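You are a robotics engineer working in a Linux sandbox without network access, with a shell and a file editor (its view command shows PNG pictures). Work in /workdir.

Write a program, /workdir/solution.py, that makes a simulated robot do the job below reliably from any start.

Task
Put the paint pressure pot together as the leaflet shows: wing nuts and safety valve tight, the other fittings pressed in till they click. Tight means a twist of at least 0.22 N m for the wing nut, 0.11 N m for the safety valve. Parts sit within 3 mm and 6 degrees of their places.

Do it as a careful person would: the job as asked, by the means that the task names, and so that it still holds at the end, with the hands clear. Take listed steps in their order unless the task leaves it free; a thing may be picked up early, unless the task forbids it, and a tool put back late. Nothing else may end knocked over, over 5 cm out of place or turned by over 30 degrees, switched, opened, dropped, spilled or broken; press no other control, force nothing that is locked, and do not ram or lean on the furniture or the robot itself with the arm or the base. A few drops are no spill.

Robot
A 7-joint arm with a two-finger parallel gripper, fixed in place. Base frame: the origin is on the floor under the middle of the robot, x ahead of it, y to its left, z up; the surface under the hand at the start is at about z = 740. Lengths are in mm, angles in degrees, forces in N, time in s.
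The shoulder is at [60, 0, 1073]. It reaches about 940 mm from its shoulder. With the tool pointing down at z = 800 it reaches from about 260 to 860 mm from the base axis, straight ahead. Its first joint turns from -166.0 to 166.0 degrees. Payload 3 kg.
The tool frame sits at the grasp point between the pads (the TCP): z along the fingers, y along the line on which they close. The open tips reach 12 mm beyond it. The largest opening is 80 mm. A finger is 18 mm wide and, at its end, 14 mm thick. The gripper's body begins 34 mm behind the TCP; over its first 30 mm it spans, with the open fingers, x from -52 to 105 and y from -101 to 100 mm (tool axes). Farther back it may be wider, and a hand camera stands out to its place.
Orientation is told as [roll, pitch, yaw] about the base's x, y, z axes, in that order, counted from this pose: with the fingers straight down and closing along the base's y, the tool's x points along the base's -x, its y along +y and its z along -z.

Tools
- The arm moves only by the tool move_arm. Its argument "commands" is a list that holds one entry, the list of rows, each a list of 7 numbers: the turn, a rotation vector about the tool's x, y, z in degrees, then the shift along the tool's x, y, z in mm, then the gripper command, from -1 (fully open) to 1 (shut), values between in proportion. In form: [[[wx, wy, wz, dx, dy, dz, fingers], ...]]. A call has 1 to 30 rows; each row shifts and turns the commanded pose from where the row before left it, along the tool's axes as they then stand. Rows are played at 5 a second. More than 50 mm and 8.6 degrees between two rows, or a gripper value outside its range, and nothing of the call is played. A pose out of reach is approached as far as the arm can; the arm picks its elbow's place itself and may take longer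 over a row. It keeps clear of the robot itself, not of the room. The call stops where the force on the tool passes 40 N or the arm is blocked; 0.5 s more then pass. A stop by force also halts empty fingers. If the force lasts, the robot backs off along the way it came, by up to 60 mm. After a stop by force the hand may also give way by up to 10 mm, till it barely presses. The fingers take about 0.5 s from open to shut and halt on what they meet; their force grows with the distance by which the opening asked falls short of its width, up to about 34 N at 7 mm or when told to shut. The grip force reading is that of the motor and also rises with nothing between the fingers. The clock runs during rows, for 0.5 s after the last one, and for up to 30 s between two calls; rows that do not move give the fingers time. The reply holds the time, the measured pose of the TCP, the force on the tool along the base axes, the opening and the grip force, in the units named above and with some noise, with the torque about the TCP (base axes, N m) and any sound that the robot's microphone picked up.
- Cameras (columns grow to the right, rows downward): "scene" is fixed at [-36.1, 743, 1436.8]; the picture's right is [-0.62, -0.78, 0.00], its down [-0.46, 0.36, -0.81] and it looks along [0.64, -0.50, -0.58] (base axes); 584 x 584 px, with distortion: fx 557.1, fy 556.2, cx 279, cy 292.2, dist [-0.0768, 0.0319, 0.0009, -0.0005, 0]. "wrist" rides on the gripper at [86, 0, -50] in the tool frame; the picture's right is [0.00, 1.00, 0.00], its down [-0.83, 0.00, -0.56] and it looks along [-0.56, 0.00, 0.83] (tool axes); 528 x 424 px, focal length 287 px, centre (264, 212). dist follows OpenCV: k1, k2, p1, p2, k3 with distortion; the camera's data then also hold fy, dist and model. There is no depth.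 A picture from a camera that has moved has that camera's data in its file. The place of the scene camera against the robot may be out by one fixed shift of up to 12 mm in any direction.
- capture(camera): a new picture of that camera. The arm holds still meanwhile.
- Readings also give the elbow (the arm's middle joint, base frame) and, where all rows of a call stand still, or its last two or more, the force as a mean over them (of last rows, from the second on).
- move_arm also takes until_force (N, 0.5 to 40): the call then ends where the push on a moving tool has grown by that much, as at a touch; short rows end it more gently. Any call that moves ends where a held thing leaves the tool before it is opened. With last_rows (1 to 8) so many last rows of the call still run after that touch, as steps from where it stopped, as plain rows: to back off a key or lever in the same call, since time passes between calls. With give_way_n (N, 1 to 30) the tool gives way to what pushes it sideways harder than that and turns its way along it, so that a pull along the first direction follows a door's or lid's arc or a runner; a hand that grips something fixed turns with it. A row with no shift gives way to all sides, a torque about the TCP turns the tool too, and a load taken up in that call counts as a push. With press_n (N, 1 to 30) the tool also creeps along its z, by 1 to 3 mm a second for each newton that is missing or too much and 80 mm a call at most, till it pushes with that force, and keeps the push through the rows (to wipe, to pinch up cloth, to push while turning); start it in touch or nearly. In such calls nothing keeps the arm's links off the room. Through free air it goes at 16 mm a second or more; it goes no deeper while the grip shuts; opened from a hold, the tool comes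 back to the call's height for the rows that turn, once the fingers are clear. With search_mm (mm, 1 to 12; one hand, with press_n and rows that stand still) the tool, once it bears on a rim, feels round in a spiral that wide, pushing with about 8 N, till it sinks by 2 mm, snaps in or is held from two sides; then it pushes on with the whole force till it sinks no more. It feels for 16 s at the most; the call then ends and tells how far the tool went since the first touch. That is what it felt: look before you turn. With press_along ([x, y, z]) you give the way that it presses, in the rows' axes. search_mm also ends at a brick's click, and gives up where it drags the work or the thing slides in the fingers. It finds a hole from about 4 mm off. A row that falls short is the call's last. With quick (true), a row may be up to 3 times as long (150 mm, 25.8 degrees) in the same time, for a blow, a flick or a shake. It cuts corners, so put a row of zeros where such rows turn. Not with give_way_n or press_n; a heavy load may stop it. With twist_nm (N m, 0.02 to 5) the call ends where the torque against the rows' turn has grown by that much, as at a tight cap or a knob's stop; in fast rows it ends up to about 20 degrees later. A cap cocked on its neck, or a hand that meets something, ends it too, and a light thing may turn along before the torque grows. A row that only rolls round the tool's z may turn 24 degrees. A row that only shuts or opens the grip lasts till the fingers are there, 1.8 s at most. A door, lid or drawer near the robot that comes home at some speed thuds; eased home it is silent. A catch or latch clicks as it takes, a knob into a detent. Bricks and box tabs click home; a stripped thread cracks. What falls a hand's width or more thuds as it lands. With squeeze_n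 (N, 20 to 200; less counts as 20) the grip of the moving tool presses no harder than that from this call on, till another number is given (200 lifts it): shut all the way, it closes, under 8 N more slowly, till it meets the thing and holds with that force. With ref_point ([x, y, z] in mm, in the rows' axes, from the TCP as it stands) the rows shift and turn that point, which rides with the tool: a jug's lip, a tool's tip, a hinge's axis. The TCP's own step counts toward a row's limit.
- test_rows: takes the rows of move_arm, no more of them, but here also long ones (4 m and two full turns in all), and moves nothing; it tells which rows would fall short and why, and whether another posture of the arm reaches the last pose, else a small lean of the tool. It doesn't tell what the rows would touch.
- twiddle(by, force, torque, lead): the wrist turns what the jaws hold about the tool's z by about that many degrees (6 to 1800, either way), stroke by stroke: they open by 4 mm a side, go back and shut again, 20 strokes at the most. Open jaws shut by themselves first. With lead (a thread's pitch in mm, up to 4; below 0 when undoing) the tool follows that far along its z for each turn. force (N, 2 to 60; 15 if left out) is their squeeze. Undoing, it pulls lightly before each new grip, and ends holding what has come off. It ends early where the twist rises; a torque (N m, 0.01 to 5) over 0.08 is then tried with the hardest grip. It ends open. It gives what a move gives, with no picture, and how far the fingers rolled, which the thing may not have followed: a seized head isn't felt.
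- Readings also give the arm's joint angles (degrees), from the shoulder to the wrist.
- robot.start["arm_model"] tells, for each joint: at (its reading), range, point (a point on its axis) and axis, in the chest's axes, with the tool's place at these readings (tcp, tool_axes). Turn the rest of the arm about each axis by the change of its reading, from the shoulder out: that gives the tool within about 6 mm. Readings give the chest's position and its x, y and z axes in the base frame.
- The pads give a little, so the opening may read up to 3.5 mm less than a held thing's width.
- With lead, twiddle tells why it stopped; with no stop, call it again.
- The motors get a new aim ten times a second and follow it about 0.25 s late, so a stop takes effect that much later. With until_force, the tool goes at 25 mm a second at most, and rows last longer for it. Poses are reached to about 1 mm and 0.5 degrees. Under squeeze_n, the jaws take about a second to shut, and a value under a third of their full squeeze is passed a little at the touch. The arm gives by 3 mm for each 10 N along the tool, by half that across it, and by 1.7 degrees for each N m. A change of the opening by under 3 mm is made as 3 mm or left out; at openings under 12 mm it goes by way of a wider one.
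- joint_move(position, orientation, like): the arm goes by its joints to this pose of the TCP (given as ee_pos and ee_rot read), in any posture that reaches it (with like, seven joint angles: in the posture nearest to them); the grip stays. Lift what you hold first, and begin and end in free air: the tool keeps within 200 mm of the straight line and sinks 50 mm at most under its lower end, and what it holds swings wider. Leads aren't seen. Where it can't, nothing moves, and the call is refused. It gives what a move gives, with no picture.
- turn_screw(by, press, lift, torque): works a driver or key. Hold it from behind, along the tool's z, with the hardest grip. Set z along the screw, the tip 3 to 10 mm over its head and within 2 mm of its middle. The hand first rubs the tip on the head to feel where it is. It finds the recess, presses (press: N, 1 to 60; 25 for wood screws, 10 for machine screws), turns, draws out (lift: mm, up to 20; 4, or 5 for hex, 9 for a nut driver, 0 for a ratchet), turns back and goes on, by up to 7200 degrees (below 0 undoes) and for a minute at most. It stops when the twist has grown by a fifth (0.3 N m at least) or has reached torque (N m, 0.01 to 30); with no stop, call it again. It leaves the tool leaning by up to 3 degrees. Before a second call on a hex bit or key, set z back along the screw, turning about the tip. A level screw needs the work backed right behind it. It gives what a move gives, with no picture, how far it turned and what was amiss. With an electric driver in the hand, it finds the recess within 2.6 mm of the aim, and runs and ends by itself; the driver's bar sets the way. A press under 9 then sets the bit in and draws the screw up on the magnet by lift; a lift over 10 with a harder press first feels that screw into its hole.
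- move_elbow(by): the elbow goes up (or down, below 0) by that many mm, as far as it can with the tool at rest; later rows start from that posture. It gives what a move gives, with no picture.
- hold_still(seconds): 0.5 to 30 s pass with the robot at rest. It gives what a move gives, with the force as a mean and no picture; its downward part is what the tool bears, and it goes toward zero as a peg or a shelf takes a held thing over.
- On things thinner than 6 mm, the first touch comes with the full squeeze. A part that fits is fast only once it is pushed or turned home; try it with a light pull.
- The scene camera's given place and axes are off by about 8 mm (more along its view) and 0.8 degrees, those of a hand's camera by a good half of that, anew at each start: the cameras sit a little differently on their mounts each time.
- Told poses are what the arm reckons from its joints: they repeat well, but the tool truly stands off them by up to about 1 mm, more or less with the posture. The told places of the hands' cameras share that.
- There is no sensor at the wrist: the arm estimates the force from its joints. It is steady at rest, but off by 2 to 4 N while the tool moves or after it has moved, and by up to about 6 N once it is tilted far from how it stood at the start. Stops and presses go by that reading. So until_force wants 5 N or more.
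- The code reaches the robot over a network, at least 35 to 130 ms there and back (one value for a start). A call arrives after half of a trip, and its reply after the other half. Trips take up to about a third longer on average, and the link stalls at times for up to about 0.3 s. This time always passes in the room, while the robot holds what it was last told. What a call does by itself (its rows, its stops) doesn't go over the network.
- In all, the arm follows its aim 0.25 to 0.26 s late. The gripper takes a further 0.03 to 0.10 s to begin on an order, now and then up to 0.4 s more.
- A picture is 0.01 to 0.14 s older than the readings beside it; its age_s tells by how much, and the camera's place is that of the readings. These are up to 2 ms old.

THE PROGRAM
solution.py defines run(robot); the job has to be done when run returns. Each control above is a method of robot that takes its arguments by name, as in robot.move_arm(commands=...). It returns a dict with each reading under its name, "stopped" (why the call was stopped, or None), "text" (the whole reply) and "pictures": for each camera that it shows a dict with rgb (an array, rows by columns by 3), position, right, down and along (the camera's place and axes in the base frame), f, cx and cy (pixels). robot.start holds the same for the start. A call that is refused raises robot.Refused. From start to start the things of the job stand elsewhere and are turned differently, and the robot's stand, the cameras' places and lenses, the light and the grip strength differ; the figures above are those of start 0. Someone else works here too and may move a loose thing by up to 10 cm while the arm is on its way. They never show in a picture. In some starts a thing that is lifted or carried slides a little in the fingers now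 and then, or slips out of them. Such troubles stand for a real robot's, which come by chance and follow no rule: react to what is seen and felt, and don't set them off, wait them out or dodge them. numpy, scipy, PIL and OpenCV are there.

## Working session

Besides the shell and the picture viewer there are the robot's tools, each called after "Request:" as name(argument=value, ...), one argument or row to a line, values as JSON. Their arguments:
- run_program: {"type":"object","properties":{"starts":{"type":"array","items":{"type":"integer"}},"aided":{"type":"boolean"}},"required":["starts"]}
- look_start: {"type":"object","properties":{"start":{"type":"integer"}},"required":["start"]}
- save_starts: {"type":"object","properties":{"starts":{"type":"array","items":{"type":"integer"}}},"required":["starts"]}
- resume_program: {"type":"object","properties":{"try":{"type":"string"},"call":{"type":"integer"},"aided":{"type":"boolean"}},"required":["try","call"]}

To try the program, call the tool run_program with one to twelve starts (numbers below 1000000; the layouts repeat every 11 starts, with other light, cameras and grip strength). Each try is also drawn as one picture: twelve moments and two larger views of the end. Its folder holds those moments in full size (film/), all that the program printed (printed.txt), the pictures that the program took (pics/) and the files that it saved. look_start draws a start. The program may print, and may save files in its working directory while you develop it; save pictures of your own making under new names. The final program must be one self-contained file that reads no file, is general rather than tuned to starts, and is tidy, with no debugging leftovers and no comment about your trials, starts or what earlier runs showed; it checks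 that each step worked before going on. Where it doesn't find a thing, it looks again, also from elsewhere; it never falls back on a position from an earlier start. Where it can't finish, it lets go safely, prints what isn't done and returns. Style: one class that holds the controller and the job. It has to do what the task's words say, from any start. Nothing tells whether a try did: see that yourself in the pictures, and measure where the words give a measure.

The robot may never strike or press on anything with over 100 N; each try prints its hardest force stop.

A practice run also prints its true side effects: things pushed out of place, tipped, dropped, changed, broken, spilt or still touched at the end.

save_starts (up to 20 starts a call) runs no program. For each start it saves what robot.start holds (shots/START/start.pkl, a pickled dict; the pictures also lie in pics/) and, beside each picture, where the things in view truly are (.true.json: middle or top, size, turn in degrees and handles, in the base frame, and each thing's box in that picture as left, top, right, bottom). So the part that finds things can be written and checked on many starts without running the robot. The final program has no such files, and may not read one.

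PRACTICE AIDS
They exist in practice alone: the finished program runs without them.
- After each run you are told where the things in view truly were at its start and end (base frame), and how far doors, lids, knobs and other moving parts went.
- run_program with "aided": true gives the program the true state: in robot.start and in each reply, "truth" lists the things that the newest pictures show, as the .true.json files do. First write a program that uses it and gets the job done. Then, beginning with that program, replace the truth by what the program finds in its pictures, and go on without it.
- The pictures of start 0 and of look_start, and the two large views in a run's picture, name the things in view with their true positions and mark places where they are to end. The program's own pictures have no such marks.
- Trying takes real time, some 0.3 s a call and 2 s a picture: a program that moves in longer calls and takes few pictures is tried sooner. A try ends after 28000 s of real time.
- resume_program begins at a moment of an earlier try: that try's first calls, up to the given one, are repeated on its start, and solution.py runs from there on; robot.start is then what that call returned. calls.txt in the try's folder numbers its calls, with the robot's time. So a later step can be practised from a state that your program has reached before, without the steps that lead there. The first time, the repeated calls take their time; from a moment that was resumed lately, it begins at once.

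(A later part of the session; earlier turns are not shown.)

View /workdir/pics/l.png

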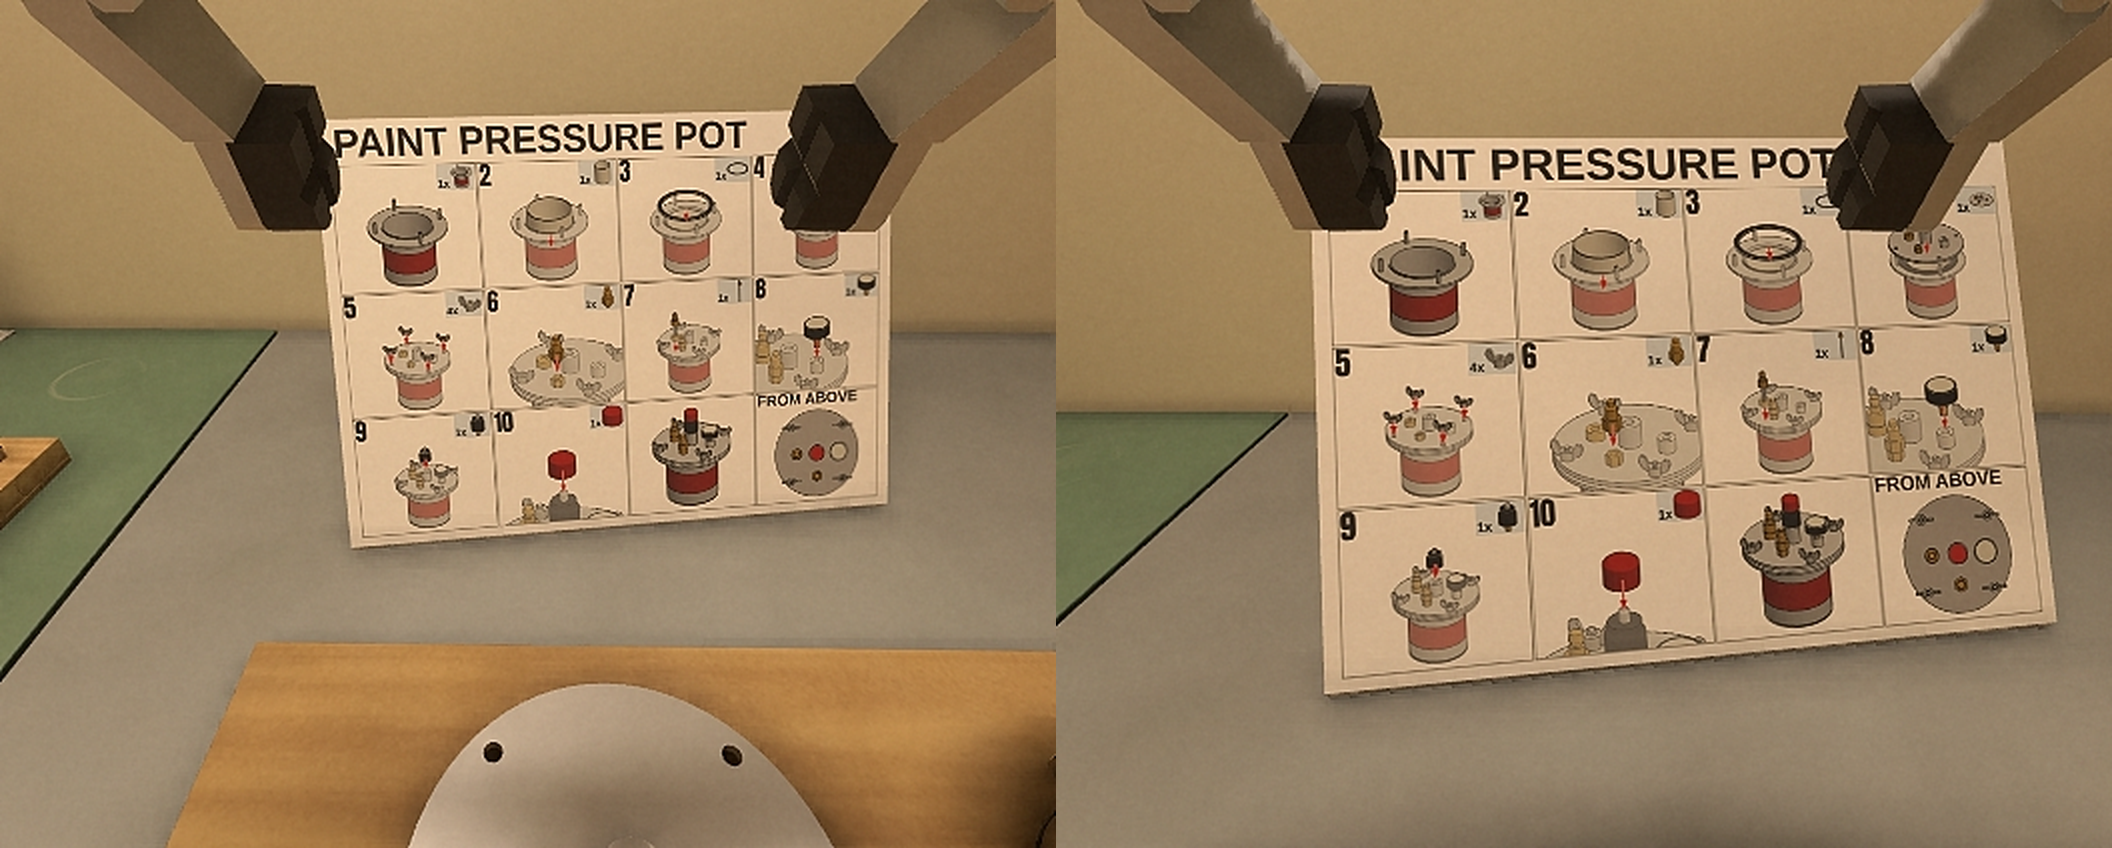

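View /workdir/runs/004_start0/film.png

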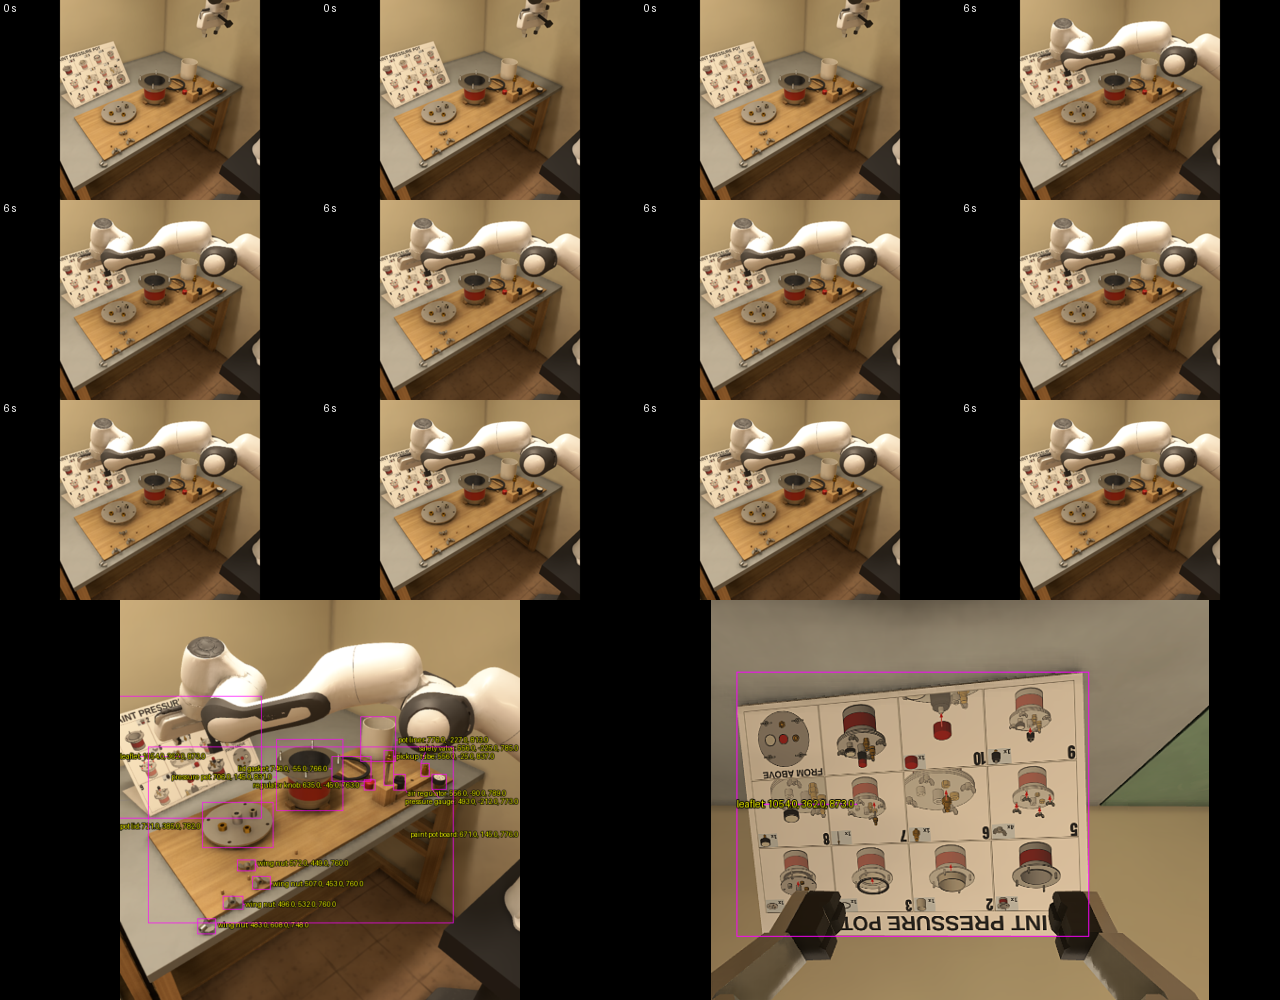

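```bash
cd /workdir; cat > lib0.py <<'EOF'
import numpy as np, pickle
from scipy.spatial.transform import Rotation as Ro
R0=np.diag([-1.,1,-1])
def rot(rpy): return Ro.from_euler('xyz',rpy,degrees=True).as_matrix()@R0
def rpy(R): return Ro.from_matrix(R@R0).as_euler('xyz',degrees=True)
class C:
    def __init__(s,robot):
        s.r=robot; s.last=robot.start; s.g=-1; s.n=0
    def pose(s): return np.array(s.last['ee_pos']),rot(s.last['ee_rot'])
    def show(s,tag=''):
        l=s.last
        print(tag,'t',l['time_s'],l['ee_pos'],l['ee_rot'],'F',l['ft_force'],'T',l['wrist_torque'],'op',l['opening'],l['gripper_force'],'stop',l['stopped'],{k:v for k,v in l.items() if k not in ('stopped','text','time_s','ee_pos','ee_rot','ft_force','wrist_torque','opening','gripper_force','joint angles','elbow',"joints allow a turn about the tool's z of",'chest position','chest axes','pictures','truth')})
    def rows(s,rows,**k):
        s.last=s.r.move_arm(commands=[[list(map(float,r)) for r in rows]],**k); return s.last
    def go(s,p,R=None,step=40,settle=0,**k):
        p0,Ra=s.pose(); p=np.array(p,float)
        if R is None: R=Ra
        w=Ro.from_matrix(Ra.T@R).as_rotvec()
        n=int(max(1,np.ceil(np.linalg.norm(p-p0)/step),np.ceil(np.degrees(np.linalg.norm(w))/8)))
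        rows=[];Rc=Ra
        for i in range(n):
            rows.append([*np.degrees(w/n),*(Rc.T@(p-p0)/n),s.g]); Rc=Rc@Ro.from_rotvec(w/n).as_matrix()
        rows+=[[0]*6+[s.g]]*settle
        for i in range(0,len(rows),30):
            s.rows(rows[i:i+30],**k)
            if s.last['stopped']: break
        s.show('go %s %s ->'%(p.round(1),rpy(R).round(1)))
    def grip(s,w,n=1,**k):
        s.g=1-w/40.; s.rows([[0]*6+[s.g]]*n,**k); s.show('grip %s'%w)
    def snap(s,name,cam='wrist'):
        x=s.r.capture(camera=cam); pickle.dump(dict(x['pictures'][cam],pose=s.pose(),truth=x.get('truth'),opening=s.last['opening']),open('%02d_%s.pkl'%(s.n,name),'wb')); s.n+=1
        return x
    def lookpose(s,target,dist,pitch,yaw=0):
        R=rot([0,pitch,yaw]); a=R@np.array([-.56,0,.83]); a/=np.linalg.norm(a)
        c=np.array(target)-a*dist; return c-R@np.array([86,0,-50.]),R
    def look(s,name,target,dist,pitch,yaw=0):
        s.go(*s.lookpose(target,dist,pitch,yaw),settle=2)
        return s.snap(name)
    def up(s,z=1000):
        p,R=s.pose(); s.go([p[0],p[1],z])
EOF
cat > solution.py <<'EOF'
import sys; sys.path.insert(0,'/workdir')
from lib0 import *
def run(robot):
    c=C(robot)
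    c.look('rackA',[556,-190,780],170,0)
    c.look('valve',[556,-225,785],110,-20)
    c.look('gauge',[493,-212,770],130,-20)
    c.up(980)
    c.look('reg',[556,-90,790],190,-10,30)
    c.up(1000)
    c.look('tube',[556,-25,900],120,-25)
    c.look('tubetop',[556,-25,900],130,34)
    c.up(1000)
    c.look('gasket',[746,-55,766],250,10)
    c.up(1020)
    c.look('pot',[706,145,890],200,0)
    c.look('pot2',[706,145,890],170,25)
    c.up(1020)
    c.go([600,385,1000],rot([0,0,0]))
    c.look('lid',[721,385,780],170,0)
    c.look('lid2',[721,385,780],140,-15)
    c.look('lid3',[721,385,780],150,30)
    c.look('nuts',[520,470,755],160,34)
    c.look('nut1',[507,453,760],100,0)
    c.look('nut2',[572,449,760],100,0)
    c.look('pegs',[530,350,760],100,-10)
EOF
cat > mont.py <<'EOF'
import sys,pickle,glob,numpy as np,cv2
from PIL import Image,ImageDraw
def mont(files,out,cols=3,scale=1.3,flip=True,crop=None):
    ims=[]
    for f in files:
        if f.endswith('.pkl'): im=Image.fromarray(pickle.load(open(f,'rb'))['rgb'])
        else: im=Image.open(f).convert('RGB')
        if flip and im.size==(528,424): im=im.rotate(180)
        if crop: im=im.crop(crop)
        im=im.resize((int(im.size[0]*scale),int(im.size[1]*scale)),Image.LANCZOS)
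        ImageDraw.Draw(im).text((3,3),f.split('/')[-1],fill=(0,255,255)); ims.append(im)
    w=max(i.size[0] for i in ims);h=max(i.size[1] for i in ims)
    W=Image.new('RGB',(w*cols,h*((len(ims)+cols-1)//cols)))
    for k,im in enumerate(ims): W.paste(im,((k%cols)*w,(k//cols)*h))
    W.save(out)
if __name__=='__main__':
    mont(sys.argv[4:],sys.argv[1],int(sys.argv[2]),float(sys.argv[3]))
EOF
```

```text
(no output)
```

Request:
run_program(
  starts=[0],
)

```text
start 0: the program ran to its end; ended at 41 s after 38 calls; force stops 0; side effects: none; picture: runs/005_start0/film.png
truly, at the start (base frame, mm): pot liner middle [776.0, -227.0, 813.0], turned 46.0 degrees; lid gasket middle [746.0, -55.0, 766.0], turned -90.0 degrees; pot lid middle [721.0, 385.0, 782.0], turned -90.0 degrees; wing nut middle [496.0, 532.0, 760.0], turned -108.0 degrees; wing nut middle [507.0, 453.0, 760.0], turned -92.0 degrees; wing nut middle [572.0, 449.0, 760.0], turned 73.0 degrees; wing nut middle [483.0, 608.0, 748.0], turned 17.0 degrees; pickup tube middle [556.0, -25.0, 837.0], turned -90.0 degrees; air regulator middle [556.0, -90.0, 789.0], turned -90.0 degrees; regulator knob middle [635.0, -45.0, 763.0], turned 84.0 degrees; pressure gauge middle [493.0, -212.0, 773.0], turned -177.0 degrees; safety valve middle [556.0, -225.0, 785.0], turned -90.0 degrees; pressure pot middle [706.0, 145.0, 831.0], turned -90.0 degrees
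truly, at the end (base frame, mm): pot liner middle [776.0, -227.0, 813.0], turned 46.0 degrees; lid gasket middle [746.0, -55.0, 766.0], turned -90.0 degrees; pot lid middle [721.0, 385.0, 782.0], turned -90.0 degrees; wing nut middle [496.0, 532.0, 760.0], turned -108.0 degrees; wing nut middle [507.0, 453.0, 760.0], turned -92.0 degrees; wing nut middle [572.0, 449.0, 760.0], turned 73.0 degrees; wing nut middle [483.0, 608.0, 748.0], turned 17.0 degrees; pickup tube middle [556.0, -25.0, 837.0], turned -90.0 degrees; air regulator middle [556.0, -90.0, 789.0], turned -90.0 degrees; pressure gauge middle [493.0, -212.0, 773.0], turned -177.0 degrees; safety valve middle [556.0, -225.0, 785.0], turned -90.0 degrees; paint pot board middle [671.0, 145.0, 776.0], turned -90.0 degrees; pressure pot middle [706.0, 145.0, 831.0], turned -90.0 degrees
] F [1.1, 0.5, -1.6] T [0.08, 0.08, -0.08] op 79.9 0.1 stop None {}
go [720.3 -55.  930.2] [ 0. 10.  0.] -> t 18.1 [719.4, -55.0, 928.8] [0.2, 10.6, -0.1] F [-0.8, -0.2, -0.3] T [-0.05, -0.01, 0.21] op 79.9 0.1 stop None {'mean force': [0.25, -0.28, -0.47]}
go [ 719.4  -55.  1020. ] [ 0.2 10.6 -0.1] -> t 19.4 [719.0, -55.0, 1020.3] [0.2, 10.3, -0.1] F [0.3, -1.2, -1.1] T [0.2, -0.03, -0.03] op 79.9 0.1 stop None {}
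go [ 680.1  145.  1005.8] [0. 0. 0.] -> t 21.6 [679.9, 144.6, 1005.2] [0.0, 0.1, 0.2] F [-0.2, -0.6, -0.7] T [-0.1, 0.0, -0.08] op 79.9 0.1 stop None {'mean force': [-0.27, -0.13, -0.57]}
go [736.2 145.  976.2] [ 0. 25.  0.] -> t 23.6 [736.1, 145.4, 976.4] [-0.2, 24.9, -0.1] F [-0.4, 0.3, -0.7] T [-0.13, -0.03, -0.03] op 79.9 0.1 stop None {'mean force': [-0.26, -0.56, 0.22]}
go [ 736.1  145.4 1020. ] [-0.2 24.9 -0.1] -> t 24.7 [736.3, 144.4, 1020.8] [-0.1, 24.8, -0.1] F [-0.1, 0.1, -0.7] T [-0.04, 0.05, -0.08] op 79.9 0.0 stop None {}
go [ 600.  385. 1000.] [0. 0. 0.] -> t 27.7 [600.0, 384.6, 999.7] [0.1, 0.1, 0.1] F [0.2, -1.3, -1.6] T [0.22, 0.13, 0.02] op 79.9 0.2 stop None {}
go [711.9 385.  870.9] [0. 0. 0.] -> t 30.5 [711.6, 386.3, 871.8] [0.1, 0.1, 0.1] F [0.0, -0.2, -0.5] T [0.11, -0.04, 0.05] op 79.9 0.1 stop None {'mean force': [0.35, -0.23, -0.62]}
go [711.3 385.  845.8] [  0. -15.   0.] -> t 32.0 [711.7, 384.6, 845.6] [-0.2, -15.2, -0.1] F [-0.2, -2.0, -1.4] T [0.09, 0.18, 0.09] op 79.9 0.0 stop None {'mean force': [-0.17, -1.66, -1.62]}
go [760.  385.  843.3] [ 0. 30.  0.] -> t 33.9 [736.1, 384.7, 844.5] [0.1, 8.9, 0.2] F [0.1, -1.4, -0.4] T [0.19, -0.03, 0.03] op 79.9 0.1 stop None {'out of reach, approached as far as the arm can': 'row 4 (row 4: the arm is stretched; short by 7.0 mm and 6.0 degrees)'}
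go [563.3 470.  825.5] [ 0. 34.  0.] -> t 36.0 [564.0, 470.2, 825.9] [-0.4, 33.8, -0.5] F [0.7, 0.4, -1.4] T [0.06, 0.08, 0.05] op 79.9 0.1 stop None {'mean force': [0.13, 0.55, -1.12]}
go [537.1 453.  792.9] [0. 0. 0.] -> t 38.1 [536.8, 453.6, 791.9] [0.2, 0.3, 0.1] F [0.8, -1.0, -0.6] T [0.04, 0.15, 0.07] op 79.9 0.0 stop None {'mean force': [0.77, -0.82, -0.8]}
go [602.1 449.  792.9] [0. 0. 0.] -> t 39.6 [601.6, 448.3, 792.9] [-0.1, -0.2, -0.3] F [0.9, -1.8, -0.8] T [0.2, 0.09, -0.06] op 79.9 0.1 stop None {'mean force': [1.33, -1.84, -0.81]}
go [553.9 350.  797.6] [  0. -10.   0.] -> t 41.3 [554.2, 350.6, 797.8] [0.0, -10.0, 0.2] F [0.4, -1.7, -0.7] T [0.22, 0.16, -0.01] op 79.9 0.1 stop None {'mean force': [0.16, -1.78, -0.7]}
```

```bash
cd /workdir; ls runs/005_start0; R=runs/005_start0; python3 mont.py pics/a.png 2 1.7 $R/0[0-3]*.pkl;  python3 mont.py pics/b.png 2 1.7 $R/0[4-7]*.pkl; python3 mont.py pics/c.png 2 1.7 $R/0[8-9]*.pkl $R/1[01]*.pkl; python3 mont.py pics/d.png 2 1.7 $R/1[2-5]*.pkl
```

```text
00_rackA.pkl
01_valve.pkl
02_gauge.pkl
03_reg.pkl
04_tube.pkl
05_tubetop.pkl
06_gasket.pkl
07_pot.pkl
08_pot2.pkl
09_lid.pkl
10_lid2.pkl
11_lid3.pkl
12_nuts.pkl
13_nut1.pkl
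14_nut2.pkl
15_pegs.pkl
calls.txt
film
film.png
pics
printed.txt
solution.py
```

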